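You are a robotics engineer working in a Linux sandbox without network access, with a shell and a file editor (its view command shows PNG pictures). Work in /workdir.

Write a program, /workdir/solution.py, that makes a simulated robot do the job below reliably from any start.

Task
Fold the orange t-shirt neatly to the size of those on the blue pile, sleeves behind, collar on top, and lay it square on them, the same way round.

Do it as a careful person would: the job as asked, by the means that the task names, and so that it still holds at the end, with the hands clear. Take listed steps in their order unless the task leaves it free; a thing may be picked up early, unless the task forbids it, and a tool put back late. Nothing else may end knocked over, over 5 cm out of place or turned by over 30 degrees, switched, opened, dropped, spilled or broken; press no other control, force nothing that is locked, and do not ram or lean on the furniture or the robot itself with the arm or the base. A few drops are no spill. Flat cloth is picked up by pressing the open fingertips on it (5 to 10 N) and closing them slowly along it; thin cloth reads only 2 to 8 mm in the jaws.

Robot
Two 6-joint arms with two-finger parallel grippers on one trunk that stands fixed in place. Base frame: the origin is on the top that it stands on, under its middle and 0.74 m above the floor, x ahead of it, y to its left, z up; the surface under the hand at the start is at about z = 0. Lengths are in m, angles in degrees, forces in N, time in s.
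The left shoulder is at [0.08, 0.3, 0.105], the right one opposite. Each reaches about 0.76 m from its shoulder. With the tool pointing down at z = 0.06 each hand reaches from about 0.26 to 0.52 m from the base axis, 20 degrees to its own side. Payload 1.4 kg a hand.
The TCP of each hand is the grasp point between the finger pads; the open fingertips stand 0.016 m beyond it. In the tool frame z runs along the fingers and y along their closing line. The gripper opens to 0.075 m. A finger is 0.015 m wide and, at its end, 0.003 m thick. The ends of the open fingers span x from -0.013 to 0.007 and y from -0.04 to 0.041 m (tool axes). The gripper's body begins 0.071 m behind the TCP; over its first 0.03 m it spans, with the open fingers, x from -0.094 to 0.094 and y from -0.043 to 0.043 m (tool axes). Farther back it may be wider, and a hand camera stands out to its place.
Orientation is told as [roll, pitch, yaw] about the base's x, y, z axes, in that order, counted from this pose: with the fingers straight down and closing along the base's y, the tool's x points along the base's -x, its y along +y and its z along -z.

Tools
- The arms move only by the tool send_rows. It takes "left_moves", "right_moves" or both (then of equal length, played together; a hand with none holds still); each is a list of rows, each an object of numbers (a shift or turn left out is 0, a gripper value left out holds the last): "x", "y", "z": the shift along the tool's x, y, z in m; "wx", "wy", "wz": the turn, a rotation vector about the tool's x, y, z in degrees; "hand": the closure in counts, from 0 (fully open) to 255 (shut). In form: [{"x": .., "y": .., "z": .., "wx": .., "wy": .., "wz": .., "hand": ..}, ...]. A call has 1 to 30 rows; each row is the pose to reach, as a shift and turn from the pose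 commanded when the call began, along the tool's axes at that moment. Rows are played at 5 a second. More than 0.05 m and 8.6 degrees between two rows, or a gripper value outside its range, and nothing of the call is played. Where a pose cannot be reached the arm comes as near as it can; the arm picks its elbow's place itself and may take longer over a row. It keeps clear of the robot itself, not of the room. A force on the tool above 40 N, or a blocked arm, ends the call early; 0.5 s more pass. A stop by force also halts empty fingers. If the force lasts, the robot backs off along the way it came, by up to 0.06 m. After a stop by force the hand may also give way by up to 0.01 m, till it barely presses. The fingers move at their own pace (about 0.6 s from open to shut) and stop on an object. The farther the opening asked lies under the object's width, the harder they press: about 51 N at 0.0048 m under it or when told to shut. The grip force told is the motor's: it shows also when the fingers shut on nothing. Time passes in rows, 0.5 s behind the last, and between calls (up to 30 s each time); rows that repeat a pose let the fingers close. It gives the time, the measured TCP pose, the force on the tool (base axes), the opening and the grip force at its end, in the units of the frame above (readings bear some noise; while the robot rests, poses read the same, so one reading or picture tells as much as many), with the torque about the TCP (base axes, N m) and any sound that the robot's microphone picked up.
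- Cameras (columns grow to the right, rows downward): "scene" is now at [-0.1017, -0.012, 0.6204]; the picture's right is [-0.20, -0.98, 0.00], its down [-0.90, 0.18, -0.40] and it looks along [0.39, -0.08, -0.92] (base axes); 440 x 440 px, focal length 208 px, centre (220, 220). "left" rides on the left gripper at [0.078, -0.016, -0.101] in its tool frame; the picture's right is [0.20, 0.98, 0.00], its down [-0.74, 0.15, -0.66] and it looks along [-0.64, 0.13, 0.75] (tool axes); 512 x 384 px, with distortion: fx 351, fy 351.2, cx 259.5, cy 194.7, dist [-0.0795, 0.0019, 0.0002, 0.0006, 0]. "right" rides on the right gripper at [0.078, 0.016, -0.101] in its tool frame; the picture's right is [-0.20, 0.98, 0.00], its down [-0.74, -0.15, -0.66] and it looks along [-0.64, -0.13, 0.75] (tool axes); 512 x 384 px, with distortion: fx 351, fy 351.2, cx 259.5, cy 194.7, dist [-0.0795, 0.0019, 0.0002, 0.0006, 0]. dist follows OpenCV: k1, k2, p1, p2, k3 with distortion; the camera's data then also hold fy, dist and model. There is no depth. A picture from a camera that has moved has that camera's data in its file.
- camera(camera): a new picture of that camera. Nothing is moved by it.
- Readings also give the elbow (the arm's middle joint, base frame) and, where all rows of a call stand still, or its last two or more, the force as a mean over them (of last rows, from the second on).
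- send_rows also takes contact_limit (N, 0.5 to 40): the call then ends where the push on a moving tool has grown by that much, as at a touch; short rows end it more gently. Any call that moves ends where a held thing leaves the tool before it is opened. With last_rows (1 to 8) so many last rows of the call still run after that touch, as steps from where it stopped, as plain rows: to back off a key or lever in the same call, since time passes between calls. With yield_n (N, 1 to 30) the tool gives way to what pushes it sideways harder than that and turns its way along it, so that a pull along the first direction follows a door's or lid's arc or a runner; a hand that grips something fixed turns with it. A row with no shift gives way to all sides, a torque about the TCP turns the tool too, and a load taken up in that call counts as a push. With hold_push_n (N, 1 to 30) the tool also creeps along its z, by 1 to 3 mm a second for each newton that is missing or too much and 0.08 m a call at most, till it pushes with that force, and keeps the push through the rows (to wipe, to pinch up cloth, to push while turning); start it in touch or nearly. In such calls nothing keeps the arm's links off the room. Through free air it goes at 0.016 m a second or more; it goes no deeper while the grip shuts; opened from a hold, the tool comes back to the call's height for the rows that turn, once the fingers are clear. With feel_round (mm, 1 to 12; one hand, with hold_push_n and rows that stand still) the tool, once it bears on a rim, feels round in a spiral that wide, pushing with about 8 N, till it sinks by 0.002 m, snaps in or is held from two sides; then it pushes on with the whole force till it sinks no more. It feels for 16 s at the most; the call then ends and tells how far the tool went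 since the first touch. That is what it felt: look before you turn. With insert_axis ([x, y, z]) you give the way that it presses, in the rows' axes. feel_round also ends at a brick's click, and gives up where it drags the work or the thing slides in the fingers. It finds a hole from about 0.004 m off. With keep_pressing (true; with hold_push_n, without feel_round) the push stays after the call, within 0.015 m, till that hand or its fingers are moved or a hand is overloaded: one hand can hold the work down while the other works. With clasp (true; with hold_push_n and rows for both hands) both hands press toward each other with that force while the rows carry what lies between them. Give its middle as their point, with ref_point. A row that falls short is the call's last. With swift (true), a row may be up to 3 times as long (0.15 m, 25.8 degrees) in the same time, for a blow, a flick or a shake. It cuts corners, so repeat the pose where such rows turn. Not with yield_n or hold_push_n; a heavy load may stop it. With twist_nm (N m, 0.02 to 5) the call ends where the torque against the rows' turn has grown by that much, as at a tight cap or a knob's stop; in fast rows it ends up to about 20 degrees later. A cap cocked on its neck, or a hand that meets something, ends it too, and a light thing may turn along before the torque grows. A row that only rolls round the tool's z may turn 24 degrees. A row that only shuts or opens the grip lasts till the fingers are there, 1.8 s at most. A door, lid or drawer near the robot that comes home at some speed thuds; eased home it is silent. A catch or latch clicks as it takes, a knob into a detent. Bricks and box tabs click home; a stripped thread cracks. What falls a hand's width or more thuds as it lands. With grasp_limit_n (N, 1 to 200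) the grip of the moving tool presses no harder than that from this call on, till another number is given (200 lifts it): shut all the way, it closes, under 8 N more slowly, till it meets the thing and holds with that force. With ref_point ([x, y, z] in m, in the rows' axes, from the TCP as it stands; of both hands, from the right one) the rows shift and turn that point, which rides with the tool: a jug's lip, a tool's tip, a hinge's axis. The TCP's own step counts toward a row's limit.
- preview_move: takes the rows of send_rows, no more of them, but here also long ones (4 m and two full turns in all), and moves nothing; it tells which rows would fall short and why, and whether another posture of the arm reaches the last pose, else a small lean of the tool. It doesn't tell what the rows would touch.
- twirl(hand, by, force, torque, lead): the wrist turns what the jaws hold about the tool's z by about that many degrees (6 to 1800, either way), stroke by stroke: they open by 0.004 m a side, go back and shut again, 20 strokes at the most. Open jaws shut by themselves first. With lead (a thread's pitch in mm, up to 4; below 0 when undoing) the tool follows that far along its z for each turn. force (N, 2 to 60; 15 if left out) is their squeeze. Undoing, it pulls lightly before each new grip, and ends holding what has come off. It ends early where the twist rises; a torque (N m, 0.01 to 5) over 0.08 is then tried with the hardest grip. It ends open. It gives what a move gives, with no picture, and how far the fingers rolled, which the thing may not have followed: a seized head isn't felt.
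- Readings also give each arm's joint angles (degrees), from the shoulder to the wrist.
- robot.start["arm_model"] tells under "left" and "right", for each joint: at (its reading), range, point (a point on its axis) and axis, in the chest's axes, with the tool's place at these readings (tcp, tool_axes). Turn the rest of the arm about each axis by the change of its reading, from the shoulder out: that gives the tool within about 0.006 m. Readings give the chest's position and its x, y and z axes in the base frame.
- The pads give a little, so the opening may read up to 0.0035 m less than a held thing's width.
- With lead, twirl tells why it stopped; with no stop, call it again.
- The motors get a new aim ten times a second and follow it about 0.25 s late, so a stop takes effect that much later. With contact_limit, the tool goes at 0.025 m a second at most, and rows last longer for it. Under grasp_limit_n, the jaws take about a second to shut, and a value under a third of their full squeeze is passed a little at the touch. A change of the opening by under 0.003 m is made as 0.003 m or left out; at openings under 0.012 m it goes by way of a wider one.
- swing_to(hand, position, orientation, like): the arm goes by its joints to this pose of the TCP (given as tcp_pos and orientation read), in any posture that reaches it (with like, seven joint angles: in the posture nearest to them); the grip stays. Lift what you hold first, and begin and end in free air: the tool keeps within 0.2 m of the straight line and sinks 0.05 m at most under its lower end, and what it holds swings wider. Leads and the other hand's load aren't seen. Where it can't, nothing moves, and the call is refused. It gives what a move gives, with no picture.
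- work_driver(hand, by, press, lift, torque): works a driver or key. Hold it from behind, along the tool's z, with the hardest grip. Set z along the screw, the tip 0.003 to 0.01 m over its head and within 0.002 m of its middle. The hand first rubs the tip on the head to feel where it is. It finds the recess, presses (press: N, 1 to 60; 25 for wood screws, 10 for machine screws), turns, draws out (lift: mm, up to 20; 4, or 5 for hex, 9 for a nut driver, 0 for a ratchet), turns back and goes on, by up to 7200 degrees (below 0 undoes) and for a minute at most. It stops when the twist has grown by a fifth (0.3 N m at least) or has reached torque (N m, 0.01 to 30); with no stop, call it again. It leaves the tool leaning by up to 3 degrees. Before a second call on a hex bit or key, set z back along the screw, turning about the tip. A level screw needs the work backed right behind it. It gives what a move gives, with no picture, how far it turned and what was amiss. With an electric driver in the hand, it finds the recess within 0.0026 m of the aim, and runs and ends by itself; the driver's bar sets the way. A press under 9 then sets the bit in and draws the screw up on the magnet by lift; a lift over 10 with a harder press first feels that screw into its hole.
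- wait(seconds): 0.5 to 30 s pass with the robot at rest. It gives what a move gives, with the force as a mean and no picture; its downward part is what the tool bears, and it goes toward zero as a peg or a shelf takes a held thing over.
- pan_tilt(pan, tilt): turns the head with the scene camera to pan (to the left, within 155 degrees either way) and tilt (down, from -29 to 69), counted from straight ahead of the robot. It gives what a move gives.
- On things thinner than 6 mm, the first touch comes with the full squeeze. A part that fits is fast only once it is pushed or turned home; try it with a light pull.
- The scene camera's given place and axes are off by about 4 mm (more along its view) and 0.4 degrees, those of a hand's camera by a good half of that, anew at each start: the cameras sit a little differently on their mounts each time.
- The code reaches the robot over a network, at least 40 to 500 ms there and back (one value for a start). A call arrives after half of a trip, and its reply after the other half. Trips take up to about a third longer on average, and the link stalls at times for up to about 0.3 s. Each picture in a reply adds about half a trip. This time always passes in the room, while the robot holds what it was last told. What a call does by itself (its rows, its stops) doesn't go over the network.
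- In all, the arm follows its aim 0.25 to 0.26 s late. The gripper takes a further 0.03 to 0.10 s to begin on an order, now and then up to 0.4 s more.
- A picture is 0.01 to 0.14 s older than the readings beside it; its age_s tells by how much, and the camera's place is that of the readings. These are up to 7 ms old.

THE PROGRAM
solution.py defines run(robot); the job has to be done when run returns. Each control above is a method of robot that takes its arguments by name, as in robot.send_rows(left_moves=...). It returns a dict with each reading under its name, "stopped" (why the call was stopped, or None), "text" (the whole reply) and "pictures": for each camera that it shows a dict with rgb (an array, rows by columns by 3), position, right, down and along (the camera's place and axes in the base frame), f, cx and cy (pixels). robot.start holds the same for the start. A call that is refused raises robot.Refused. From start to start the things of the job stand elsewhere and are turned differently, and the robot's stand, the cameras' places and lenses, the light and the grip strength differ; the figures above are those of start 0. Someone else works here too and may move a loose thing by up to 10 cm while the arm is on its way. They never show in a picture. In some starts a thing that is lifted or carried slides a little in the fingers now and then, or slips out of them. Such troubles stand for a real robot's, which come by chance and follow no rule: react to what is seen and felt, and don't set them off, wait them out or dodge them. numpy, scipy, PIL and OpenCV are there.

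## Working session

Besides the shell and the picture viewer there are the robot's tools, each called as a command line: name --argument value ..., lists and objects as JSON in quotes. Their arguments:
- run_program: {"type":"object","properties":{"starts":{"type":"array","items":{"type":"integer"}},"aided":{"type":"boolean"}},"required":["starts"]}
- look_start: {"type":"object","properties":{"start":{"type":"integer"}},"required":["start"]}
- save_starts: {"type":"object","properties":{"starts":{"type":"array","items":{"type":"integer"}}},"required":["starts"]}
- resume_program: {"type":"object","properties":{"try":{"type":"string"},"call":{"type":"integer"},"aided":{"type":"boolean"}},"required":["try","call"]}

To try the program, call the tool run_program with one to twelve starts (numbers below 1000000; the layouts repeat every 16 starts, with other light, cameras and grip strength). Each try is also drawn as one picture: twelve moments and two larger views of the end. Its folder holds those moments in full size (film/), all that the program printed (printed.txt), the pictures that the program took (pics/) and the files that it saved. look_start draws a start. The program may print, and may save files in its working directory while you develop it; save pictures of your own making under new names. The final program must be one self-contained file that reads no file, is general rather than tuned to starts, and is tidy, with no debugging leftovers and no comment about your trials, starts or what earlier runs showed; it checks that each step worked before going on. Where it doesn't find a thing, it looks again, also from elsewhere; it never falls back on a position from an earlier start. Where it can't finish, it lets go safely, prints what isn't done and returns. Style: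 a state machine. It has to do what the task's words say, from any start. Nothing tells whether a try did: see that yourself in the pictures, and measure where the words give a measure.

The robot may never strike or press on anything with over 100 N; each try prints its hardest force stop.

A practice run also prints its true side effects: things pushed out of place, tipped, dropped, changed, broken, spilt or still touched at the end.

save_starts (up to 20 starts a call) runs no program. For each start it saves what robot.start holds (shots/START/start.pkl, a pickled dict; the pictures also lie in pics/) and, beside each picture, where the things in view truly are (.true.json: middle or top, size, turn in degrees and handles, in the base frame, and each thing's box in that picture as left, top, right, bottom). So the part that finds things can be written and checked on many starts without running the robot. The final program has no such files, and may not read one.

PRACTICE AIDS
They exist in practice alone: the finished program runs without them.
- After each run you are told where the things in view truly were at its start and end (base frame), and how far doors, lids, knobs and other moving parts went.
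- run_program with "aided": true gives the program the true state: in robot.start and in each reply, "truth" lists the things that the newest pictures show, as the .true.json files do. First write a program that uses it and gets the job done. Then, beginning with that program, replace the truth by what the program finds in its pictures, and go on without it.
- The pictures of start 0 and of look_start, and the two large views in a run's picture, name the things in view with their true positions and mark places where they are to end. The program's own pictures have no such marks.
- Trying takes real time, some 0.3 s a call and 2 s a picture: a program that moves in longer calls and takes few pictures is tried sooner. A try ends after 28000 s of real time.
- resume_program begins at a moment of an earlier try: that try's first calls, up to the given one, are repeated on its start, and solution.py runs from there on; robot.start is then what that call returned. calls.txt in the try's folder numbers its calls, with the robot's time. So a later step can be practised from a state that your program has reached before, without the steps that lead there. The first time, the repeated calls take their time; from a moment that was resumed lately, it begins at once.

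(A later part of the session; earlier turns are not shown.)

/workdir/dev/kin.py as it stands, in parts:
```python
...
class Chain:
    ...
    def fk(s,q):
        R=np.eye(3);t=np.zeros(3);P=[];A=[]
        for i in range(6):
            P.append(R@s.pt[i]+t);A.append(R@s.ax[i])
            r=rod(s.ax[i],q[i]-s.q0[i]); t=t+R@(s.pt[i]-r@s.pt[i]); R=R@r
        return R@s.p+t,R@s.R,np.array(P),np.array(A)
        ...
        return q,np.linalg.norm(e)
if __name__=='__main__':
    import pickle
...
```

run_program --starts '[5,9,15,7]' --aided true

```text
start 5: the program crashed; ended at 25 s after 12 calls; force stops 0; side effects: trial tee is still touched; picture: runs/004_start5/film.png
truly, at the start (base frame, m): orange t-shirt middle [0.285, 0.068, 0.028], its own corners (two of the hem, then the upper outer ends) [[0.35, 0.059, 0.002], [0.31, 0.142, 0.002], [0.276, 0.164, 0.001], [0.34, -0.007, 0.001]], the middle of its top edge [0.184, 0.075, 0.002], 20% lying open; folded blue t-shirt middle [0.315, -0.233, 0.031], turned 67.0 degrees; folded blue t-shirt middle [0.306, -0.238, 0.01], turned 64.0 degrees
truly, at the end (base frame, m): orange t-shirt middle [0.417, 0.074, 0.514], its own corners (two of the hem, then the upper outer ends) [[0.39, 0.043, 0.313], [0.486, 0.063, 0.352], [0.409, 0.117, 0.468], [0.385, 0.047, 0.436]], the middle of its top edge [0.363, 0.071, 0.614], 11% lying open; folded blue t-shirt middle [0.315, -0.233, 0.031], turned 67.0 degrees; folded blue t-shirt middle [0.306, -0.238, 0.01], turned 64.0 degrees
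 0.5, 10.9] w 0.0087 7.0
    right [0.2495, -0.4002, 0.1999] [-0.3, -34.8, -27.6] cmd [ 0.25 -0.4   0.2 ] [  0.  -35.  -27.8] F [0.2, 0.2, 0.0] w 0.075 0.1
cam left wall 55601 None
rows t 22.1 wall 55627 stop None pics []
    left [0.3801, 0.096, 0.6153] [179.2, -71.4, 148.1] cmd [0.38 0.1  0.62] [180. -70. 148.] F [4.1, -0.9, 9.9] w 0.0055 45.2
    right [0.2494, -0.4002, 0.1999] [-0.2, -34.8, -27.6] cmd [ 0.25 -0.4   0.2 ] [  0.  -35.  -27.8] F [-0.1, 0.4, 0.4] w 0.075 0.0
cam scene wall 55629 None
lifted [{'name': 'orange t-shirt', 'centre': [0.418, 0.065, 0.505], 'corners': [[0.464, 0.148, 0.547], [0.426, 0.158, 0.49], [0.376, -0.033, 0.352], [0.45, -0.013, 0.366]], 'top_z': 0.653, 'own_corners': [[0.393, 0.027, 0.306], [0.478, 0.053, 0.34], [0.421, 0.108, 0.462], [0.381, 0.034, 0.43]], 'lies_open': 0.12, 'neck': [0.367, 0.069, 0.604]}]
rows t 25.0 wall 55646 stop None pics []
    left [0.3772, 0.098, 0.6225] [179.5, -70.2, 147.8] cmd [0.38 0.1  0.62] [180. -70. 148.] F [0.1, 2.9, -2.3] w 0.0055 46.0
    right [0.2495, -0.4002, 0.1999] [-0.2, -34.8, -27.6] cmd [ 0.25 -0.4   0.2 ] [  0.  -35.  -27.8] F [0.8, -0.4, 0.0] w 0.075 0.1
cam scene wall 55647 None
shaken [{'name': 'orange t-shirt', 'centre': [0.408, 0.071, 0.513], 'corners': [[0.47, 0.109, 0.466], [0.407, 0.166, 0.496], [0.345, -0.008, 0.351], [0.383, -0.025, 0.363]], 'top_z': 0.662, 'own_corners': [[0.366, 0.029, 0.316], [0.448, 0.059, 0.346], [0.395, 0.112, 0.467], [0.371, 0.04, 0.439]], 'lies_open': 0.11, 'neck': [0.363, 0.071, 0.615]}]
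Traceback (most recent call last):
  File "solution.py", line 28, in run
    p=np.array([0.36,-0.25,0.35]); b.swing('right',p,rpy2R([0,-50,90]))
                                   ~~~~~~~^^^^^^^^^^^^^^^^^^^^^^^^^^^^^
  File "/workdir/dev/lib0.py", line 20, in swing
    s.last=s.r.swing_to(hand=h,position=[float(v) for v in p],orientation=[float(v) for v in R2rpy(R)]); s.cmd[h]=(np.array(p),R); s.show('swing')
           ~~~~~~~~~~~~^^^^^^^^^^^^^^^^^^^^^^^^^^^^^^^^^^^^^^^^^^^^^^^^^^^^^^^^^^^^^^^^^^^^^^^^^^^^^^^^
Refused: it found no way there; nothing moved

start 9: the program crashed; ended at 24 s after 12 calls; force stops 0; side effects: trial tee is still touched; picture: runs/004_start9/film.png
truly, at the start (base frame, m): orange t-shirt middle [0.259, 0.08, 0.028], its own corners (two of the hem, then the upper outer ends) [[0.324, 0.072, 0.002], [0.282, 0.153, 0.002], [0.248, 0.175, 0.001], [0.316, 0.005, 0.001]], the middle of its top edge [0.157, 0.084, 0.002], 21% lying open; folded blue t-shirt middle [0.326, -0.16, 0.031], turned 81.0 degrees; folded blue t-shirt middle [0.317, -0.157, 0.01], turned 79.0 degrees
truly, at the end (base frame, m): orange t-shirt middle [0.391, 0.071, 0.521], its own corners (two of the hem, then the upper outer ends) [[0.437, 0.152, 0.57], [0.395, 0.097, 0.641], [0.344, 0.102, 0.59], [0.495, 0.067, 0.327]], the middle of its top edge [0.411, 0.1, 0.392], 11% lying open; folded blue t-shirt middle [0.326, -0.16, 0.031], turned 81.0 degrees; folded blue t-shirt middle [0.317, -0.157, 0.01], turned 79.0 degrees
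-1.0, -0.5, 8.6] w 0.0071 12.3
    right [0.2501, -0.3998, 0.1994] [-0.2, -34.4, -27.7] cmd [ 0.25 -0.4   0.2 ] [  0.  -35.  -27.8] F [1.6, 1.2, 1.2] w 0.075 0.0
cam left wall 55581 None
rows t 19.4 wall 55611 stop None pics []
    left [0.3837, 0.0981, 0.6123] [-179.7, -71.6, 147.6] cmd [0.38 0.1  0.62] [180. -70. 148.] F [-2.5, 2.9, -6.9] w 0.0068 9.3
    right [0.25, -0.3998, 0.1993] [-0.2, -34.4, -27.7] cmd [ 0.25 -0.4   0.2 ] [  0.  -35.  -27.8] F [1.4, 0.1, 0.9] w 0.075 0.0
cam scene wall 55614 None
lifted [{'name': 'orange t-shirt', 'centre': [0.396, 0.067, 0.511], 'corners': [[0.498, 0.019, 0.326], [0.466, 0.135, 0.575], [0.357, 0.117, 0.365], [0.33, 0.013, 0.531]], 'top_z': 0.66, 'own_corners': [[0.475, 0.127, 0.573], [0.394, 0.097, 0.629], [0.345, 0.091, 0.574], [0.485, 0.021, 0.317]], 'lies_open': 0.13, 'neck': [0.403, 0.116, 0.386]}]
rows t 23.0 wall 55632 stop None pics []
    left [0.3824, 0.0994, 0.625] [-179.6, -69.8, 147.4] cmd [0.38 0.1  0.62] [180. -70. 148.] F [0.0, 1.5, -1.4] w 0.0065 9.1
    right [0.25, -0.3998, 0.1993] [-0.2, -34.5, -27.7] cmd [ 0.25 -0.4   0.2 ] [  0.  -35.  -27.8] F [1.6, 0.8, 1.3] w 0.075 0.1
cam scene wall 55635 None
shaken [{'name': 'orange t-shirt', 'centre': [0.392, 0.074, 0.521], 'corners': [[0.506, 0.083, 0.337], [0.417, 0.158, 0.575], [0.305, 0.052, 0.552], [0.338, 0.009, 0.51]], 'top_z': 0.673, 'own_corners': [[0.428, 0.156, 0.575], [0.395, 0.098, 0.641], [0.344, 0.102, 0.59], [0.494, 0.081, 0.327]], 'lies_open': 0.11, 'neck': [0.415, 0.112, 0.394]}]
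Traceback (most recent call last):
  File "solution.py", line 28, in run
    p=np.array([0.36,-0.25,0.35]); b.swing('right',p,rpy2R([0,-50,90]))
                                   ~~~~~~~^^^^^^^^^^^^^^^^^^^^^^^^^^^^^
  File "/workdir/dev/lib0.py", line 20, in swing
    s.last=s.r.swing_to(hand=h,position=[float(v) for v in p],orientation=[float(v) for v in R2rpy(R)]); s.cmd[h]=(np.array(p),R); s.show('swing')
           ~~~~~~~~~~~~^^^^^^^^^^^^^^^^^^^^^^^^^^^^^^^^^^^^^^^^^^^^^^^^^^^^^^^^^^^^^^^^^^^^^^^^^^^^^^^^
Refused: it found no way there; nothing moved

start 15: the program crashed; ended at 27 s after 12 calls; force stops 0; side effects: trial tee is still touched; picture: runs/004_start15/film.png
truly, at the start (base frame, m): orange t-shirt middle [0.281, 0.118, 0.028], its own corners (two of the hem, then the upper outer ends) [[0.341, 0.092, 0.002], [0.326, 0.182, 0.002], [0.299, 0.213, 0.001], [0.313, 0.031, 0.001]], the middle of its top edge [0.185, 0.153, 0.002], 21% lying open; folded blue t-shirt middle [0.286, -0.184, 0.031], turned 89.0 degrees; folded blue t-shirt middle [0.276, -0.186, 0.01], turned 87.0 degrees
truly, at the end (base frame, m): orange t-shirt middle [0.402, 0.079, 0.419], its own corners (two of the hem, then the upper outer ends) [[0.44, 0.137, 0.542], [0.356, 0.114, 0.506], [0.431, 0.094, 0.258], [0.489, 0.069, 0.283]], the middle of its top edge [0.373, 0.07, 0.242], 11% lying open; folded blue t-shirt middle [0.286, -0.184, 0.031], turned 89.0 degrees; folded blue t-shirt middle [0.276, -0.186, 0.01], turned 87.0 degrees
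 F [0.5, -0.9, 7.4] w 0.0067 5.4
    right [0.2501, -0.3989, 0.1998] [0.2, -34.9, -27.3] cmd [ 0.25 -0.4   0.2 ] [  0.  -35.  -27.8] F [0.2, 0.0, 2.2] w 0.0751 0.1
cam left wall 55625 None
rows t 22.9 wall 55649 stop None pics []
    left [0.3818, 0.0999, 0.6124] [-179.3, -71.6, 147.4] cmd [0.38 0.1  0.62] [180. -70. 148.] F [-2.3, 3.5, -11.9] w 0.0037 50.8
    right [0.25, -0.399, 0.1997] [0.2, -34.8, -27.3] cmd [ 0.25 -0.4   0.2 ] [  0.  -35.  -27.8] F [0.3, 1.4, 0.1] w 0.0751 0.1
cam scene wall 55652 None
lifted [{'name': 'orange t-shirt', 'centre': [0.401, 0.076, 0.419], 'corners': [[0.51, 0.068, 0.299], [0.398, 0.145, 0.257], [0.325, 0.061, 0.263], [0.34, 0.007, 0.262]], 'top_z': 0.642, 'own_corners': [[0.452, 0.125, 0.542], [0.359, 0.119, 0.504], [0.419, 0.119, 0.256], [0.499, 0.062, 0.29]], 'lies_open': 0.12, 'neck': [0.358, 0.036, 0.244]}]
rows t 26.1 wall 55665 stop None pics []
    left [0.381, 0.1018, 0.6167] [-179.8, -70.6, 147.8] cmd [0.38 0.1  0.62] [180. -70. 148.] F [-4.4, 0.3, -10.0] w 0.0037 50.8
    right [0.25, -0.3991, 0.1997] [0.2, -34.8, -27.3] cmd [ 0.25 -0.4   0.2 ] [  0.  -35.  -27.8] F [1.2, 0.6, 0.2] w 0.0751 0.0
cam scene wall 55667 None
shaken [{'name': 'orange t-shirt', 'centre': [0.396, 0.08, 0.419], 'corners': [[0.472, 0.059, 0.292], [0.436, 0.142, 0.553], [0.32, 0.1, 0.264], [0.339, 0.038, 0.258]], 'top_z': 0.647, 'own_corners': [[0.44, 0.139, 0.543], [0.356, 0.116, 0.507], [0.414, 0.09, 0.257], [0.469, 0.071, 0.279]], 'lies_open': 0.1, 'neck': [0.363, 0.075, 0.243]}]
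Traceback (most recent call last):
  File "solution.py", line 28, in run
    p=np.array([0.36,-0.25,0.35]); b.swing('right',p,rpy2R([0,-50,90]))
                                   ~~~~~~~^^^^^^^^^^^^^^^^^^^^^^^^^^^^^
  File "/workdir/dev/lib0.py", line 20, in swing
    s.last=s.r.swing_to(hand=h,position=[float(v) for v in p],orientation=[float(v) for v in R2rpy(R)]); s.cmd[h]=(np.array(p),R); s.show('swing')
           ~~~~~~~~~~~~^^^^^^^^^^^^^^^^^^^^^^^^^^^^^^^^^^^^^^^^^^^^^^^^^^^^^^^^^^^^^^^^^^^^^^^^^^^^^^^^
Refused: it found no way there; nothing moved

start 7: the program crashed; ended at 17 s after 12 calls; force stops 0; side effects: trial tee is still touched; picture: runs/004_start7/film.png
truly, at the start (base frame, m): orange t-shirt middle [0.272, 0.077, 0.028], its own corners (two of the hem, then the upper outer ends) [[0.325, 0.038, 0.002], [0.328, 0.13, 0.002], [0.308, 0.166, 0.001], [0.285, -0.016, 0.001]], the middle of its top edge [0.185, 0.13, 0.002], 20% lying open; folded blue t-shirt middle [0.353, -0.303, 0.031], turned 95.0 degrees; folded blue t-shirt middle [0.341, -0.31, 0.01], turned 93.0 degrees
truly, at the end (base frame, m): orange t-shirt middle [0.397, 0.083, 0.422], its own corners (two of the hem, then the upper outer ends) [[0.479, 0.079, 0.455], [0.408, 0.138, 0.495], [0.413, 0.133, 0.299], [0.435, 0.016, 0.269]], the middle of its top edge [0.348, 0.159, 0.25], 13% lying open; folded blue t-shirt middle [0.353, -0.303, 0.031], turned 95.0 degrees; folded blue t-shirt middle [0.341, -0.31, 0.01], turned 93.0 degrees
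, 1.5] w 0.0018 51.7
    right [0.2497, -0.3996, 0.1997] [0.0, -34.7, -27.4] cmd [ 0.25 -0.4   0.2 ] [  0.  -35.  -27.8] F [-0.1, -0.5, 0.0] w 0.075 0.2
cam left wall 55537 None
rows t 13.1 wall 55560 stop None pics []
    left [0.3795, 0.0956, 0.6139] [179.4, -71.5, 148.2] cmd [0.38 0.1  0.62] [180. -70. 148.] F [-3.4, 3.0, -11.4] w 0.0018 52.6
    right [0.2497, -0.3996, 0.1997] [0.0, -34.7, -27.4] cmd [ 0.25 -0.4   0.2 ] [  0.  -35.  -27.8] F [0.7, 0.7, 0.3] w 0.075 0.1
cam scene wall 55562 None
lifted [{'name': 'orange t-shirt', 'centre': [0.402, 0.074, 0.423], 'corners': [[0.468, -0.002, 0.365], [0.438, 0.134, 0.549], [0.349, 0.158, 0.256], [0.363, -0.005, 0.276]], 'top_z': 0.625, 'own_corners': [[0.475, 0.048, 0.453], [0.439, 0.121, 0.499], [0.441, 0.113, 0.299], [0.444, -0.006, 0.275]], 'lies_open': 0.14, 'neck': [0.349, 0.158, 0.256]}]
rows t 16.1 wall 55577 stop None pics []
    left [0.3804, 0.0987, 0.6168] [179.6, -70.4, 148.1] cmd [0.38 0.1  0.62] [180. -70. 148.] F [0.5, -0.7, 0.3] w 0.0018 51.6
    right [0.2497, -0.3996, 0.1997] [0.0, -34.7, -27.4] cmd [ 0.25 -0.4   0.2 ] [  0.  -35.  -27.8] F [1.2, 0.5, -0.9] w 0.075 0.0
cam scene wall 55579 None
shaken [{'name': 'orange t-shirt', 'centre': [0.4, 0.078, 0.422], 'corners': [[0.486, 0.078, 0.456], [0.418, 0.146, 0.544], [0.336, 0.136, 0.246], [0.362, -0.004, 0.278]], 'top_z': 0.629, 'own_corners': [[0.48, 0.068, 0.457], [0.412, 0.134, 0.494], [0.415, 0.123, 0.297], [0.434, 0.037, 0.27]], 'lies_open': 0.12, 'neck': [0.351, 0.141, 0.246]}]
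Traceback (most recent call last):
  File "solution.py", line 28, in run
    p=np.array([0.36,-0.25,0.35]); b.swing('right',p,rpy2R([0,-50,90]))
                                   ~~~~~~~^^^^^^^^^^^^^^^^^^^^^^^^^^^^^
  File "/workdir/dev/lib0.py", line 20, in swing
    s.last=s.r.swing_to(hand=h,position=[float(v) for v in p],orientation=[float(v) for v in R2rpy(R)]); s.cmd[h]=(np.array(p),R); s.show('swing')
           ~~~~~~~~~~~~^^^^^^^^^^^^^^^^^^^^^^^^^^^^^^^^^^^^^^^^^^^^^^^^^^^^^^^^^^^^^^^^^^^^^^^^^^^^^^^^
Refused: it found no way there; nothing moved
```

```bash
cd /workdir/runs; for d in 00[4-9]*; do echo $d; grep -h "wall" $d/printed.txt | cut -c1-60; done
```

```text
004_start15
start t 0.0 wall 55506 stop None pics ['scene', 'right', 'le
swing t 3.1 wall 55508 stop None pics []
swing t 4.4 wall 55509 stop None pics []
rows t 6.6 wall 55519 stop None pics []
cam left wall 55523 None
rows t 18.4 wall 55622 stop None pics []
cam left wall 55625 None
rows t 22.9 wall 55649 stop None pics []
cam scene wall 55652 None
rows t 26.1 wall 55665 stop None pics []
cam scene wall 55667 None
004_start5
start t 0.0 wall 55506 stop None pics ['scene', 'right', 'le
swing t 2.8 wall 55508 stop None pics []
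swing t 4.3 wall 55509 stop None pics []
rows t 6.4 wall 55518 stop None pics []
cam left wall 55520 None
rows t 17.9 wall 55599 stop None pics []
cam left wall 55601 None
rows t 22.1 wall 55627 stop None pics []
cam scene wall 55629 None
rows t 25.0 wall 55646 stop None pics []
cam scene wall 55647 None
004_start7
start t 0.0 wall 55506 stop None pics ['scene', 'right', 'le
swing t 2.9 wall 55508 stop None pics []
swing t 4.3 wall 55509 stop None pics []
rows t 6.4 wall 55515 stop None pics []
cam left wall 55518 None
rows t 9.1 wall 55535 stop None pics []
cam left wall 55537 None
rows t 13.1 wall 55560 stop None pics []
cam scene wall 55562 None
rows t 16.1 wall 55577 stop None pics []
cam scene wall 55579 None
004_start9
start t 0.0 wall 55506 stop None pics ['scene', 'right', 'le
swing t 3.2 wall 55508 stop None pics []
swing t 4.7 wall 55509 stop None pics []
rows t 7.1 wall 55518 stop None pics []
cam left wall 55523 None
rows t 14.6 wall 55577 stop None pics []
cam left wall 55581 None
rows t 19.4 wall 55611 stop None pics []
cam scene wall 55614 None
rows t 23.0 wall 55632 stop None pics []
cam scene wall 55635 None
```

```bash
cd /workdir/runs; cat > ../dev/mont.py <<'E'
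import sys,cv2,numpy as np,glob
def mont(files,cols,size,out='/tmp/a.png',label=True):
    ims=[]
    for f in files:
        im=cv2.imread(f) if isinstance(f,str) else f
        if isinstance(f,str) and ('left' in f.split('/')[-1] or 'right' in f.split('/')[-1]): im=im[::-1,::-1]
        s=size/max(im.shape[:2]); im=cv2.resize(im,None,fx=s,fy=s,interpolation=cv2.INTER_AREA if s<1 else cv2.INTER_CUBIC)
        c=np.zeros((size,size,3),np.uint8); c[:im.shape[0],:im.shape[1]]=im[:size,:size]
        if label and isinstance(f,str): cv2.putText(c,f.replace('/workdir/','').replace('runs/','').replace('pics/','').replace('.png','').replace('.jpg','').replace('_start','s'),(2,12),0,0.42,(0,255,255),1)
        ims.append(c)
    while len(ims)%cols: ims.append(np.zeros((size,size,3),np.uint8))
    cv2.imwrite(out,np.vstack([np.hstack(ims[i:i+cols]) for i in range(0,len(ims),cols)]))
if __name__=='__main__':
    mont(sys.argv[3:],int(sys.argv[1]),int(sys.argv[2]))
E
python3 ../dev/mont.py 4 420 $(for s in 5 9 15 7; do ls 004_start$s/pics/*.png | grep -v 000_ ; done); cat 004_start9/calls.txt
```

```text
1 1.4 s pan_tilt
2 3.2 s swing_to
3 4.7 s swing_to
4 7.1 s send_rows
5 7.5 s camera
6 14.6 s send_rows
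7 15.1 s camera
8 19.4 s send_rows
9 19.8 s camera
10 23.0 s send_rows
11 23.4 s camera
```

View /tmp/a.png

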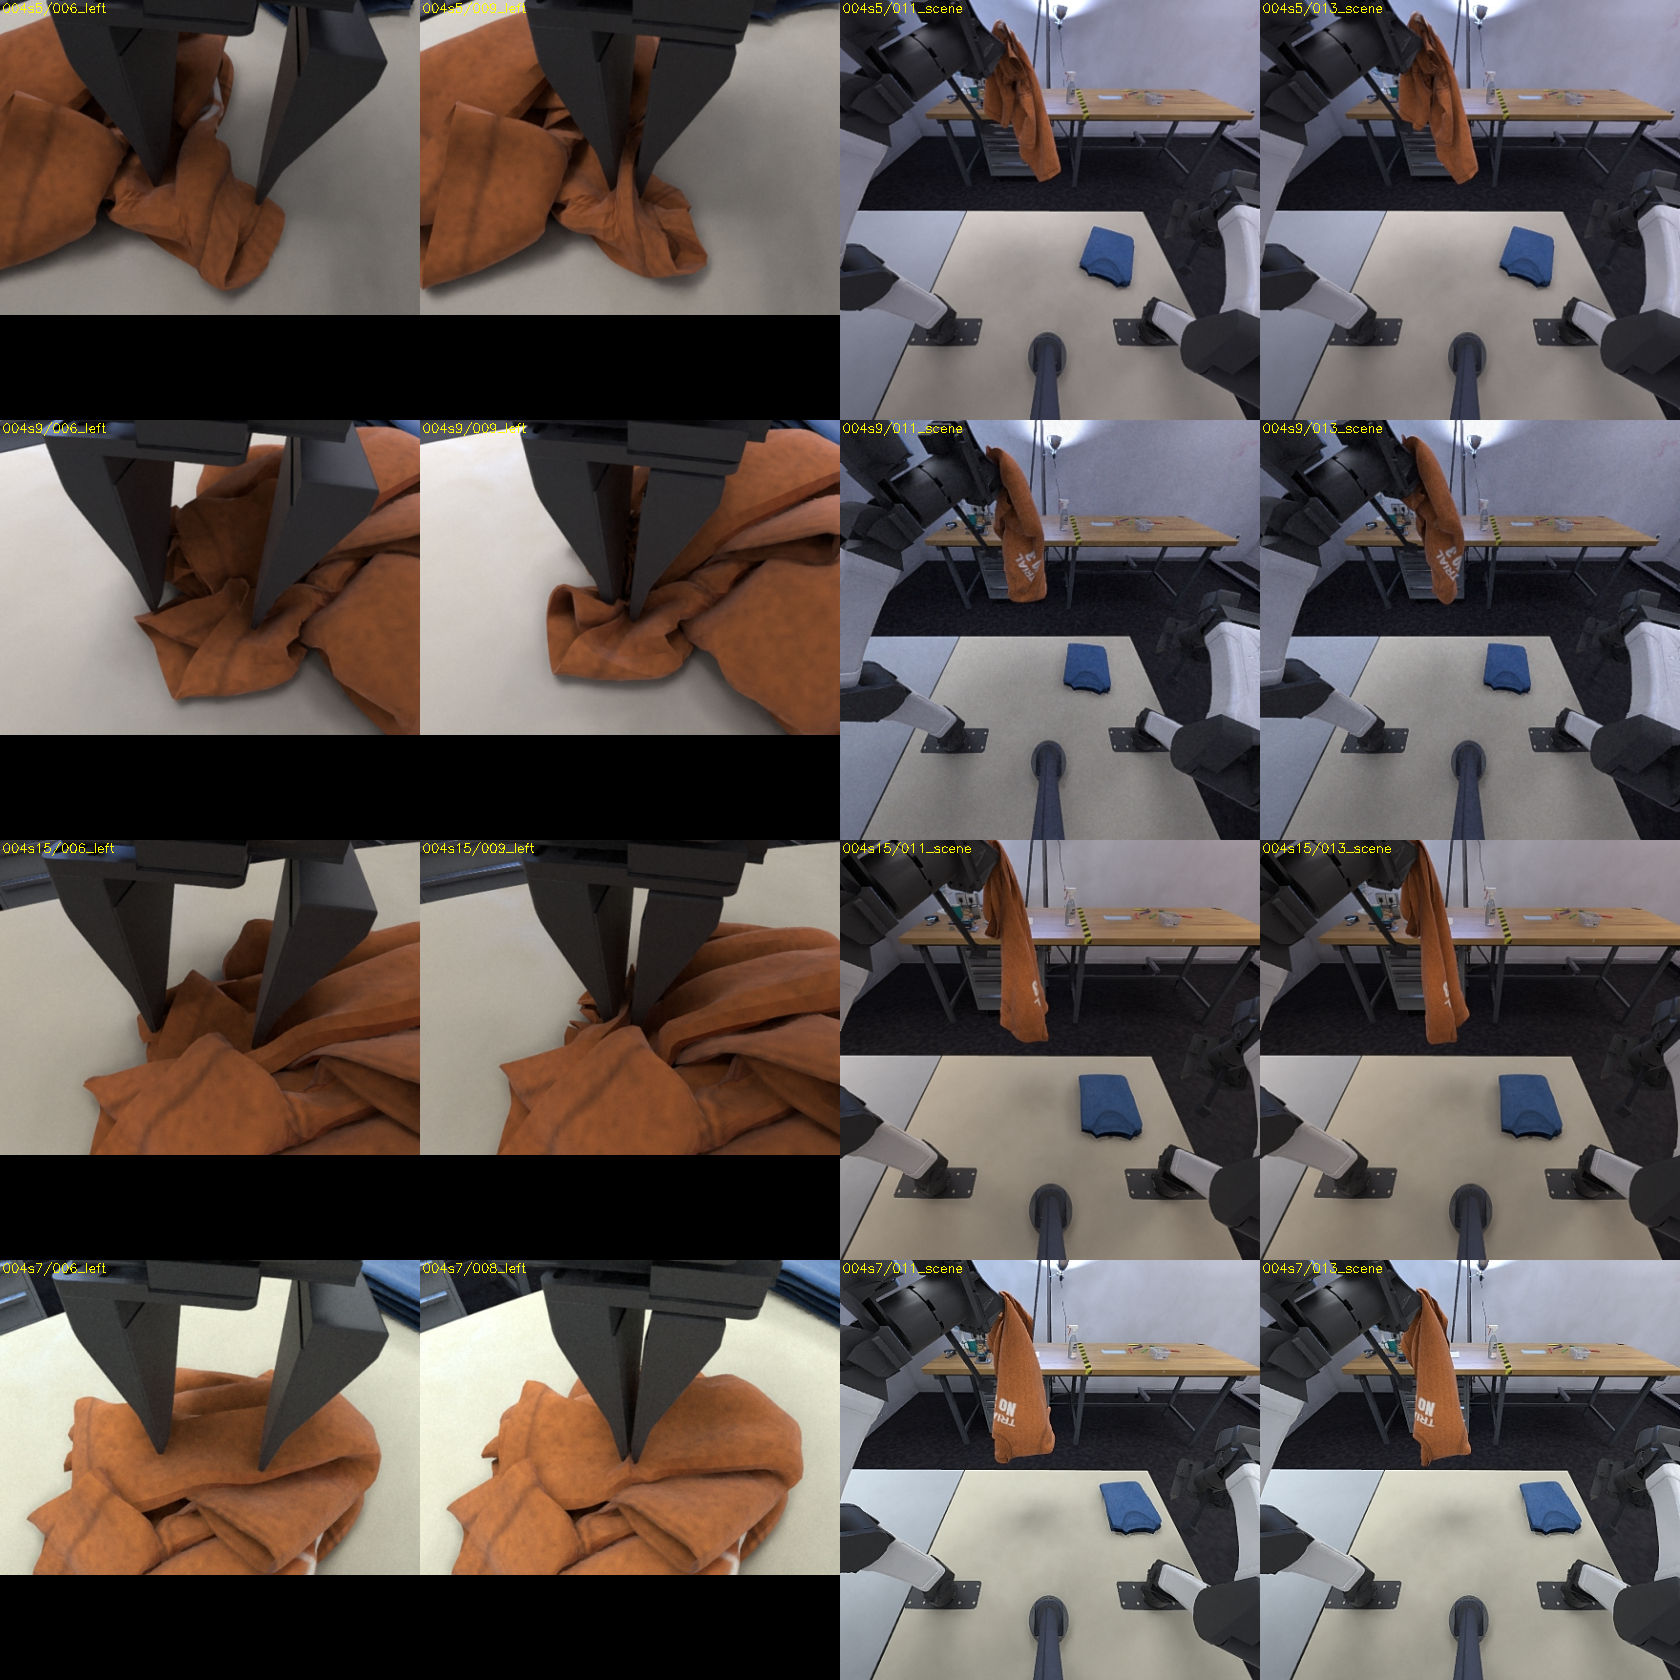

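```bash
cd /workdir/runs; for s in 5 9 15 7; do grep -A1 "^rows" 004_start$s/printed.txt | head -5| cut -c1-170; done; cd ..; python3 dev/mont.py 3 560 shots/11/pics/000_scene.png shots/11/pics/000_right.png shots/11/pics/000_left.png shots/8/pics/000_scene.png shots/4/pics/000_scene.png shots/7/pics/000_right.png
```

```text
rows t 6.4 wall 55518 stop None pics []
    left [0.1983, 0.0736, 0.0272] [-0.1, -0.4, -58.4] cmd [0.199 0.074 0.012] [  0.    0.  -58.4] F [-0.6, -1.2, 10.5] w 0.046 0.0
--
rows t 17.9 wall 55599 stop None pics []
    left [0.203, 0.0777, 0.0264] [1.7, -0.4, -58.6] cmd [0.199 0.074 0.012] [  0.    0.  -58.4] F [1.5, 0.5, 10.9] w 0.0087 7.0
rows t 7.1 wall 55518 stop None pics []
    left [0.2489, 0.1586, 0.0236] [-0.5, -0.5, -36.4] cmd [0.2497 0.1601 0.012 ] [  0.    0.  -36.4] F [-1.3, -0.8, 10.2] w 0.0459 0.0
--
rows t 14.6 wall 55577 stop None pics []
    left [0.2467, 0.1551, 0.0227] [-1.8, -0.4, -36.2] cmd [0.2497 0.1601 0.012 ] [  0.    0.  -36.4] F [-1.0, -0.5, 8.6] w 0.0071 12.3
rows t 6.6 wall 55519 stop None pics []
    left [0.3179, 0.1685, 0.0277] [-0.2, -0.3, -26.9] cmd [0.3174 0.1697 0.012 ] [  0.    0.  -26.8] F [1.6, -1.0, 10.6] w 0.0459 0.1
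--
rows t 18.4 wall 55622 stop None pics []
    left [0.3158, 0.1668, 0.025] [-0.8, -0.5, -26.7] cmd [0.3174 0.1697 0.012 ] [  0.    0.  -26.8] F [0.5, -0.9, 7.4] w 0.0067 5.4
rows t 6.4 wall 55515 stop None pics []
    left [0.2706, 0.0766, 0.0733] [-0.3, -0.2, -46.5] cmd [0.272 0.077 0.07 ] [  0.    0.  -46.4] F [-0.2, -0.7, 0.9] w 0.046 0.1
--
rows t 9.1 wall 55535 stop None pics []
    left [0.2709, 0.0768, 0.0704] [-0.2, -0.1, -46.4] cmd [0.272 0.077 0.07 ] [  0.    0.  -46.4] F [0.5, -0.2, 1.5] w 0.0018 51.7
```

View /tmp/a.png

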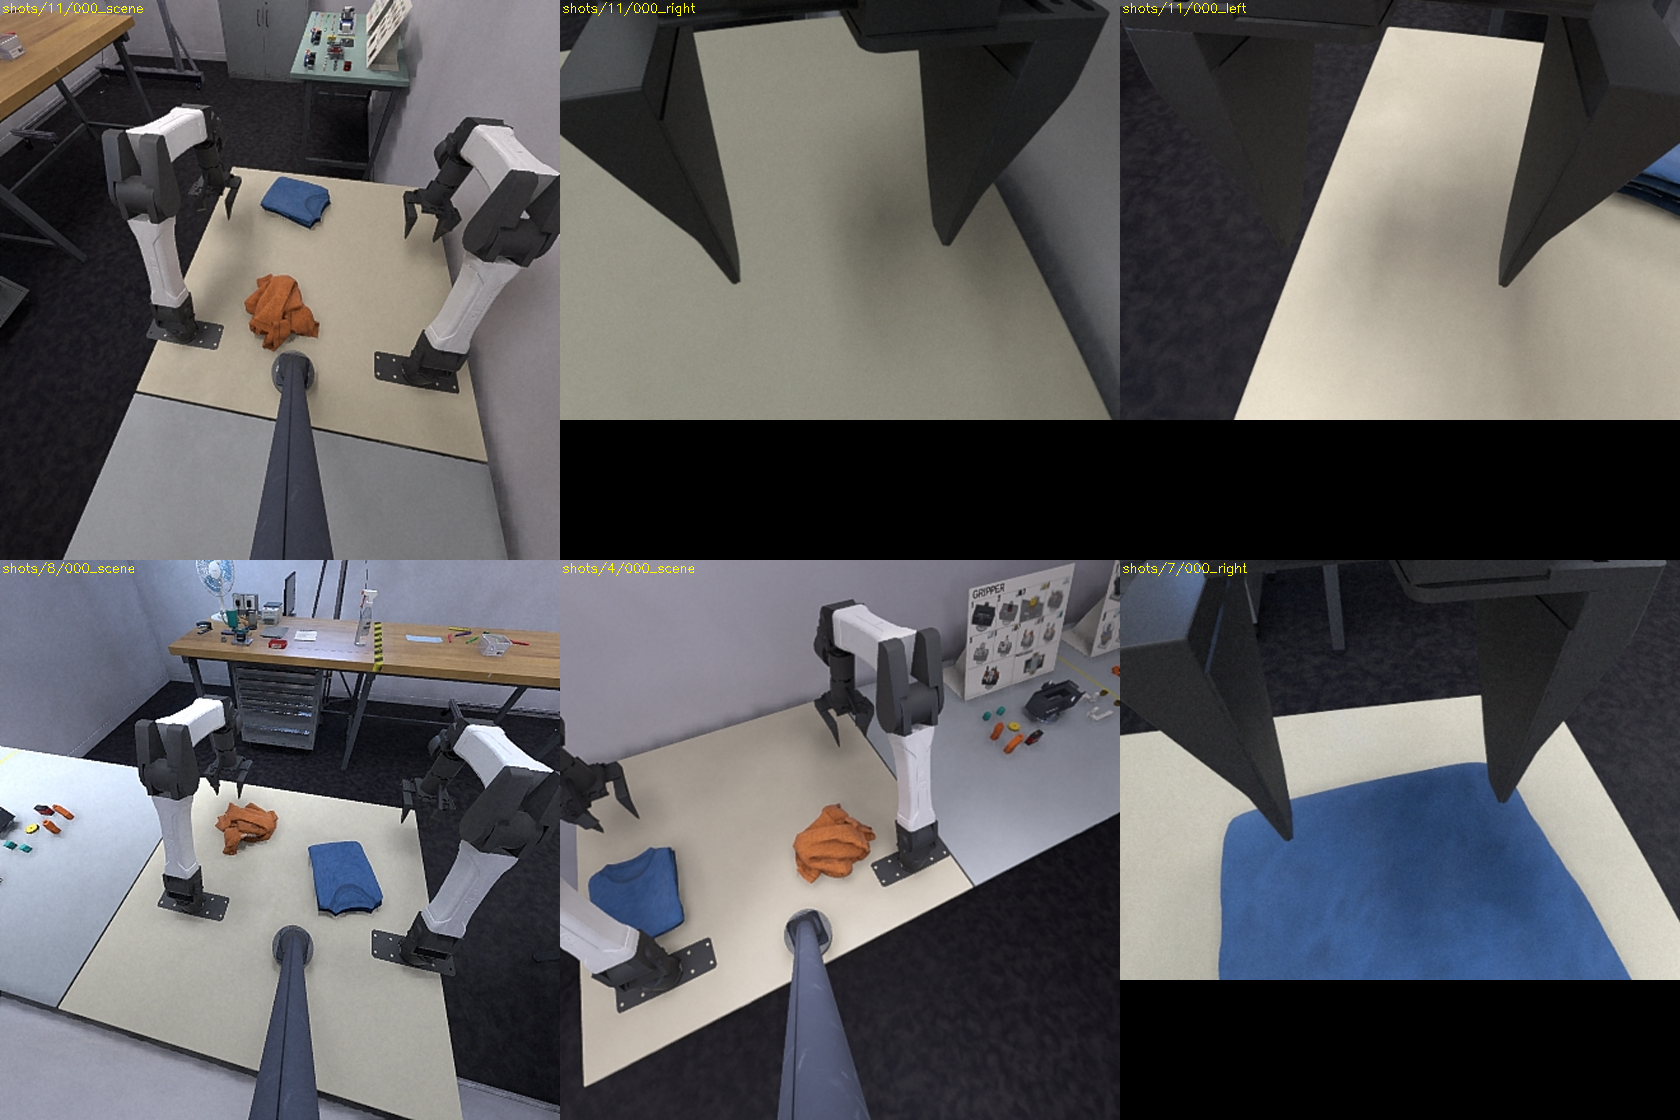

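```bash
mkdir -p /workdir/src; cd /workdir; cat > src/a_arm.py <<'E'
import cv2
import numpy as np
from scipy import ndimage, optimize
from scipy.spatial.transform import Rotation, Slerp

# ---------------------------------------------------------------- the arms

SIDES = ("left", "right")
ARM_BASE = {"left": np.array([0.06, 0.3]), "right": np.array([0.06, -0.3])}
SHOULDER = np.array([0.02, 0.105])          # out from the first axis, and up
UPPER_ARM, FOREARM, FOREARM_BEND = 0.264, 0.2522, np.radians(13.76)
WRIST_LINK = 0.074
TIP_BEYOND_TCP = 0.016
WRIST_TO_TIP = np.array([0.044, 0.0, 0.166 + TIP_BEYOND_TCP])   # tool axes
JOINT_LOW = np.radians([-140, -60, 8, -85, -80, -114])
JOINT_HIGH = np.radians([140, 115, 160, 85, 80, 114])
TOOL_DOWN = np.diag([-1.0, 1.0, -1.0])
FULL_OPENING = 0.075
ELBOW_SIDEWAYS = 0.365                      # the elbows stay over the robot's own top
ROW_SHIFT, ROW_TURN = 0.048, 8.3


def unit(v):
    v = np.asarray(v, float)
    return v / (np.linalg.norm(v, axis=-1, keepdims=True) + 1e-12)


def heading(v):
    return np.arctan2(v[1], v[0])


def direction(angle):
    return np.array([np.cos(angle), np.sin(angle)])


def left_of(v):
    return np.array([-v[1], v[0]])


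def at(xy, z):
    return np.array([xy[0], xy[1], z])


def tool_frame(yaw, tilt):
    """Tool axes with the fingers leaning by tilt toward yaw and closing level, across yaw."""
    angles = np.stack(np.broadcast_arrays(-np.asarray(tilt, float), yaw), -1)
    return Rotation.from_euler("yz", angles).as_matrix() @ TOOL_DOWN


def solve_arm(side, tip, frame):
    """Closed-form inverse kinematics for any number of poses: joints, reachable, elbow, wrist."""
    wrist = tip - frame @ WRIST_TO_TIP
    out = wrist[..., :2] - ARM_BASE[side]
    swing = np.arctan2(out[..., 1], out[..., 0])
    ahead = np.stack([np.cos(swing), np.sin(swing), 0 * swing], -1)
    across = np.stack([-np.sin(swing), np.cos(swing), 0 * swing], -1)
    fingers = frame[..., 2]
    splay = np.arcsin(np.clip((fingers * across).sum(-1), -1, 1))
    pitch = np.arctan2(fingers[..., 2], (fingers * ahead).sum(-1))
    r = np.linalg.norm(out, axis=-1) - WRIST_LINK * np.cos(pitch) - SHOULDER[0]
    z = wrist[..., 2] - WRIST_LINK * np.sin(pitch) - SHOULDER[1]
    cos_bend = (r * r + z * z - UPPER_ARM ** 2 - FOREARM ** 2) / (2 * UPPER_ARM * FOREARM)
    bend = np.arccos(np.clip(cos_bend, -1, 1))
    upper = np.arctan2(z, r) + np.arctan2(FOREARM * np.sin(bend), UPPER_ARM + FOREARM * np.cos(bend))
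    fore = upper - bend - FOREARM_BEND
    below = ahead * np.sin(pitch)[..., None] - np.cos(pitch)[..., None] * [0, 0, 1]
    roll = np.arctan2(-(frame[..., 1] * below).sum(-1), (frame[..., 0] * below).sum(-1))
    joints = np.stack([swing, np.pi / 2 - upper, np.pi - bend - FOREARM_BEND, fore - pitch, splay, roll], -1)
    elbow = at(ARM_BASE[side], SHOULDER[1]) + ahead * (SHOULDER[0] + UPPER_ARM * np.cos(upper))[..., None]
    elbow[..., 2] += UPPER_ARM * np.sin(upper)
    reachable = ((joints > JOINT_LOW) & (joints < JOINT_HIGH)).all(-1) & (np.abs(cos_bend) < 0.96)
    reachable &= np.abs(elbow[..., 1]) < ELBOW_SIDEWAYS
    return joints, reachable, elbow, wrist


EXTRA_PITCH = np.radians(np.array(sorted(range(-60, 140, 2), key=abs), float))


def nearest_frame(side, tip, frame):
    """The frame, pitched in the arm's plane by as little as makes the pose reachable (or None)."""
    axis = at(-left_of(unit(tip[:2] - ARM_BASE[side])), 0.0)
    frames = Rotation.from_rotvec(EXTRA_PITCH[:, None] * axis).as_matrix() @ frame
    reachable = solve_arm(side, tip, frames)[1]
    return frames[reachable.argmax()] if reachable.any() else None


def turn_between(a, b):
    return np.degrees(Rotation.from_matrix(a.T @ b).magnitude())


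def closure(opening):
    return 255.0 * (1 - opening / FULL_OPENING)


class Trouble(Exception):
    """A step that cannot be carried out as planned."""


class Hands:
    """Moves the fingertips along paths in the base frame and keeps track of the commanded poses."""

    def __init__(self, robot):
        self.robot = robot
        self.reading = robot.start
        self.aim = {side: self.measured(side) for side in SIDES}
        self.opening = {side: FULL_OPENING for side in SIDES}

    def measured(self, side):
        frame = Rotation.from_euler("xyz", self.reading[side + "_orientation"], degrees=True).as_matrix() @ TOOL_DOWN
        return np.array(self.reading[side + "_tcp_pos"]) + TIP_BEYOND_TCP * frame[:, 2], frame

    def tip(self, side):
        return self.aim[side][0].copy()

    def width(self, side):
        return self.reading[side + "_gripper_width"]

    def swing(self, side, tip, frame):
        angles = Rotation.from_matrix(frame @ TOOL_DOWN).as_euler("xyz", degrees=True)
        tcp = tip - TIP_BEYOND_TCP * frame[:, 2]
        self.reading = self.robot.swing_to(hand=side, position=tcp.tolist(), orientation=angles.tolist())
        self.aim[side] = (tip, frame)

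    def follow(self, paths, step=ROW_SHIFT, swift=False, hold=0):
        """paths: per hand, equally many waypoints (tip, frame or None, opening or None), passed together."""
        scale = 3 if swift else 1
        last = {side: (*self.aim[side], self.opening[side]) for side in paths}
        rows = {side: [] for side in paths}
        for waypoints in zip(*paths.values()):
            goals = {side: (np.asarray(tip, float), last[side][1] if frame is None else frame,
                            last[side][2] if opening is None else opening)
                     for side, (tip, frame, opening) in zip(paths, waypoints)}
            count = max(1, *(int(np.ceil(max(np.linalg.norm(goals[s][0] - last[s][0]) / step,
                                             turn_between(goals[s][1], last[s][1]) / (scale * ROW_TURN)) - 1e-6))
                             for s in paths))
            for side in paths:
                rows[side] += self._between(side, last[side], goals[side], count)
            last = goals
        rows = self._within_row_limits(rows, scale)
        self.play({side: part + part[-1:] * hold for side, part in rows.items()}, swift)

    @staticmethod
    def _between(side, start, goal, count, reachable=True):
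        turn = Slerp([0, 1], Rotation.from_matrix([start[1], goal[1]]))
        rows = []
        for t in np.arange(1, count + 1) / count:
            tip, frame = start[0] + t * (goal[0] - start[0]), turn(t).as_matrix()
            if reachable:
                frame = nearest_frame(side, tip, frame)
                if frame is None:
                    raise Trouble(f"the {side} hand cannot reach {tip.round(3)}")
            rows.append((tip, frame, start[2] + t * (goal[2] - start[2])))
        return rows

    def _within_row_limits(self, rows, scale):
        last = {side: (*self.aim[side], self.opening[side]) for side in rows}
        fine = {side: [] for side in rows}
        for poses in zip(*rows.values()):
            goals = dict(zip(rows, poses))
            need = 1.0
            for side, (tip, frame, _) in goals.items():
                shift = tip - last[side][0] - TIP_BEYOND_TCP * (frame - last[side][1])[:, 2]
                need = max(need, np.linalg.norm(shift) / (scale * 0.0495),
                           turn_between(frame, last[side][1]) / (scale * 8.55))
            for side in rows:
                fine[side] += self._between(side, last[side], goals[side], int(np.ceil(need)), reachable=False)
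            last = goals
        return fine

    def play(self, rows, swift=False):
        for first in range(0, len(next(iter(rows.values()))), 30):
            call = {"swift": True} if swift else {}
            for side, part in rows.items():
                part = part[first:first + 30]
                call[side + "_moves"] = [self._row(side, *pose) for pose in part]
                self.aim[side], self.opening[side] = part[-1][:2], part[-1][2]
            self.reading = self.robot.send_rows(**call)
            if self.reading["stopped"]:
                for side in rows:
                    self.aim[side] = self.measured(side)
                raise Trouble(f"the move was stopped: {self.reading['stopped']}")

    def _row(self, side, tip, frame, opening):
        tip0, frame0 = self.aim[side]
        shift = frame0.T @ (tip - tip0 - TIP_BEYOND_TCP * (frame - frame0)[:, 2])
        turn = Rotation.from_matrix(frame0.T @ frame).as_rotvec(degrees=True)
        values = [*shift, *turn, np.clip(closure(opening), 0, 255)]
        return dict(zip(("x", "y", "z", "wx", "wy", "wz", "hand"), map(float, values)))
E
cat > src/b_see.py <<'E'
# ---------------------------------------------------------------- seeing

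CELL = 0.002                                # the top view's grid
MAP_X, MAP_Y = 0.8, 0.6                     # its far and left borders
MAP_SHAPE = (420, 600)


def to_cell(xy):
    """Column and row of the top view."""
    xy = np.asarray(xy, float)
    return np.stack([MAP_Y - xy[..., 1], MAP_X - xy[..., 0]], -1) / CELL


def from_cell(cell):
    cell = np.asarray(cell, float)
    return np.stack([MAP_X - cell[..., 1] * CELL, MAP_Y - cell[..., 0] * CELL], -1)


MAP_XY = from_cell(np.stack(np.meshgrid(np.arange(MAP_SHAPE[1]), np.arange(MAP_SHAPE[0])), -1))


def project(picture, points):
    ray = points - picture["position"]
    depth = np.maximum(ray @ picture["along"], 1e-3)
    x, y = ray @ picture["right"] / depth, ray @ picture["down"] / depth
    if "dist" in picture:
        r2 = np.minimum(x * x + y * y, 2.0)
        bulge = 1 + picture["dist"][0] * r2 + picture["dist"][1] * r2 * r2
        x, y = x * bulge, y * bulge
    return np.stack([picture["cx"] + picture["f"] * x, picture["cy"] + picture.get("fy", picture["f"]) * y], -1)


def top_view(picture, height):
    """The picture as a map of the level plane at that height."""
    pixels = project(picture, np.dstack([MAP_XY, np.full(MAP_SHAPE, height)])) - 0.5
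    return cv2.remap(np.ascontiguousarray(picture["rgb"]), pixels.astype(np.float32), None, cv2.INTER_CUBIC)


def disc(radius):
    return cv2.getStructuringElement(cv2.MORPH_ELLIPSE, (2 * radius + 1, 2 * radius + 1))


def largest_patch(mask):
    count, labels, stats, _ = cv2.connectedComponentsWithStats(mask.astype(np.uint8))
    if count < 2:
        return np.zeros(mask.shape, bool)
    return labels == 1 + stats[1:, cv2.CC_STAT_AREA].argmax()


def orange_patch(view):
    r, g, b = np.moveaxis(view.astype(np.float32), -1, 0)
    orange = (r - b > 0.42 * r) & (r - g > 0.27 * r) & (r > 35)
    return ndimage.binary_fill_holes(largest_patch(cv2.morphologyEx(orange.astype(np.uint8), cv2.MORPH_CLOSE, disc(2))))


def blue_patch(view):
    r, g, b = np.moveaxis(view.astype(np.float32), -1, 0)
    blue = (b - r > 0.4 * b) & (b > 50)
    return ndimage.binary_fill_holes(largest_patch(cv2.morphologyEx(blue.astype(np.uint8), cv2.MORPH_OPEN, disc(2))))


def far_edge(view):
    """How far ahead the table ends."""
    bright = view.max(-1)[:, np.abs(MAP_XY[0, :, 1]) < 0.2].astype(np.float32)
    profile = np.percentile(bright, 70, axis=1)
    x = MAP_XY[:, 0, 0]
    dark = (profile < 0.55 * np.median(profile[(x > 0.15) & (x < 0.45)])) & (x > 0.4)
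    return min(0.7, x[dark].min()) if dark.any() else 0.7


def sample(grid, xy):
    cell = np.round(to_cell(xy)).astype(int)
    return grid[cell[..., 1].clip(0, MAP_SHAPE[0] - 1), cell[..., 0].clip(0, MAP_SHAPE[1] - 1)]


def signed_distance(mask):
    """Distance to the mask's border in m, positive inside."""
    inside = cv2.distanceTransform(mask.astype(np.uint8), cv2.DIST_L2, 5)
    outside = cv2.distanceTransform((~mask).astype(np.uint8), cv2.DIST_L2, 5)
    return (inside - outside + np.where(mask, -0.5, 0.5)) * CELL
E
cat > dev/t_kin.py <<'E'
import sys,pickle; sys.path.insert(0,'dev')
exec(open('src/a_arm.py').read()); exec(open('src/b_see.py').read())
from kin import Chain
d=pickle.load(open('shots/0/start.pkl','rb'))
rng=np.random.default_rng(0)
for side in SIDES:
    c=Chain(d['arm_model'][side],np.array(d['chest position']))
    for i in range(4):
        q=np.radians([rng.uniform(-60,60),rng.uniform(0,60),rng.uniform(40,120),rng.uniform(0,80),rng.uniform(50,130),rng.uniform(-100,100)])
        p,R,P,A=c.fk(q)
        j,ok,e,w=solve_arm(side,p+0.016*R[:,2],R)
        print(side,np.degrees(q).round(1),np.degrees(j).round(1),ok,(e-P[2]).round(3))
for i in range(16):
    s=pickle.load(open(f'shots/{i}/start.pkl','rb')); v=top_view(s['pictures']['scene'],0)
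    print(i,round(far_edge(v),3),orange_patch(v).sum()*CELL**2,blue_patch(v).sum()*CELL**2)
E
python3 dev/t_kin.py
```

```text
left [ 16.4  16.2  43.3   1.3 115.1  82.6] [-16.4  16.3 136.9   1.4  25.  -82.6] True [ 0.001 -0.    -0.   ]
left [ 12.8  43.8  83.5  74.8 115.3 -99.5] [-12.8  43.8  96.4  74.7  25.3  99.5] True [ 0.  0. -0.]
left [ 42.9   2.   98.4  14.1 119.1   8.3] [-42.9   2.   81.6  14.   29.   -8.3] True [ 0. -0. -0.]
left [-24.   25.4  42.3   9.9 103.6  29.4] [ 24.   25.5 137.9  10.   13.6 -29.4] True [ 0.  0. -0.]
right [ 13.8  23.  119.8  78.5 104.8  30.1] [ 13.8  23.   60.1  78.4 -14.9  30.1] True [-0. -0.  0.]
right [ 22.6  23.3  50.8  57.7  92.  -38. ] [ 22.6  23.3 129.2  57.7  -2.  -38. ] True [ 0.  0. -0.]
right [ -1.7  53.4 114.7  28.6  95.7 -35.6] [ -1.7  53.4  65.2  28.6  -5.7 -35.6] True [ 0. -0. -0.]
right [11.3 20.3 71.3 71.2 68.2 24.6] [ 11.3  20.3 108.6  71.1  21.8  24.7] True [ 0.  0. -0.]
0 0.7 0.031316 0.04084
1 0.572 0.031404 0.0412
2 0.632 0.03082 0.041052
3 0.572 0.0317 0.040864
4 0.7 0.030203999999999998 0.032996
5 0.564 0.029868 0.039931999999999995
6 0.57 0.031072 0.039796
7 0.574 0.031056 0.042508
8 0.568 0.031059999999999997 0.040816
9 0.522 0.029376 0.040299999999999996
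10 0.502 0.029207999999999998 0.040024
11 0.7 0.03022 0.040532
12 0.7 0.031083999999999997 0.037219999999999996
13 0.458 0.030115999999999997 0.039071999999999996
14 0.7 0.030747999999999998 0.039064
15 0.534 0.031807999999999996 0.040923999999999995
```

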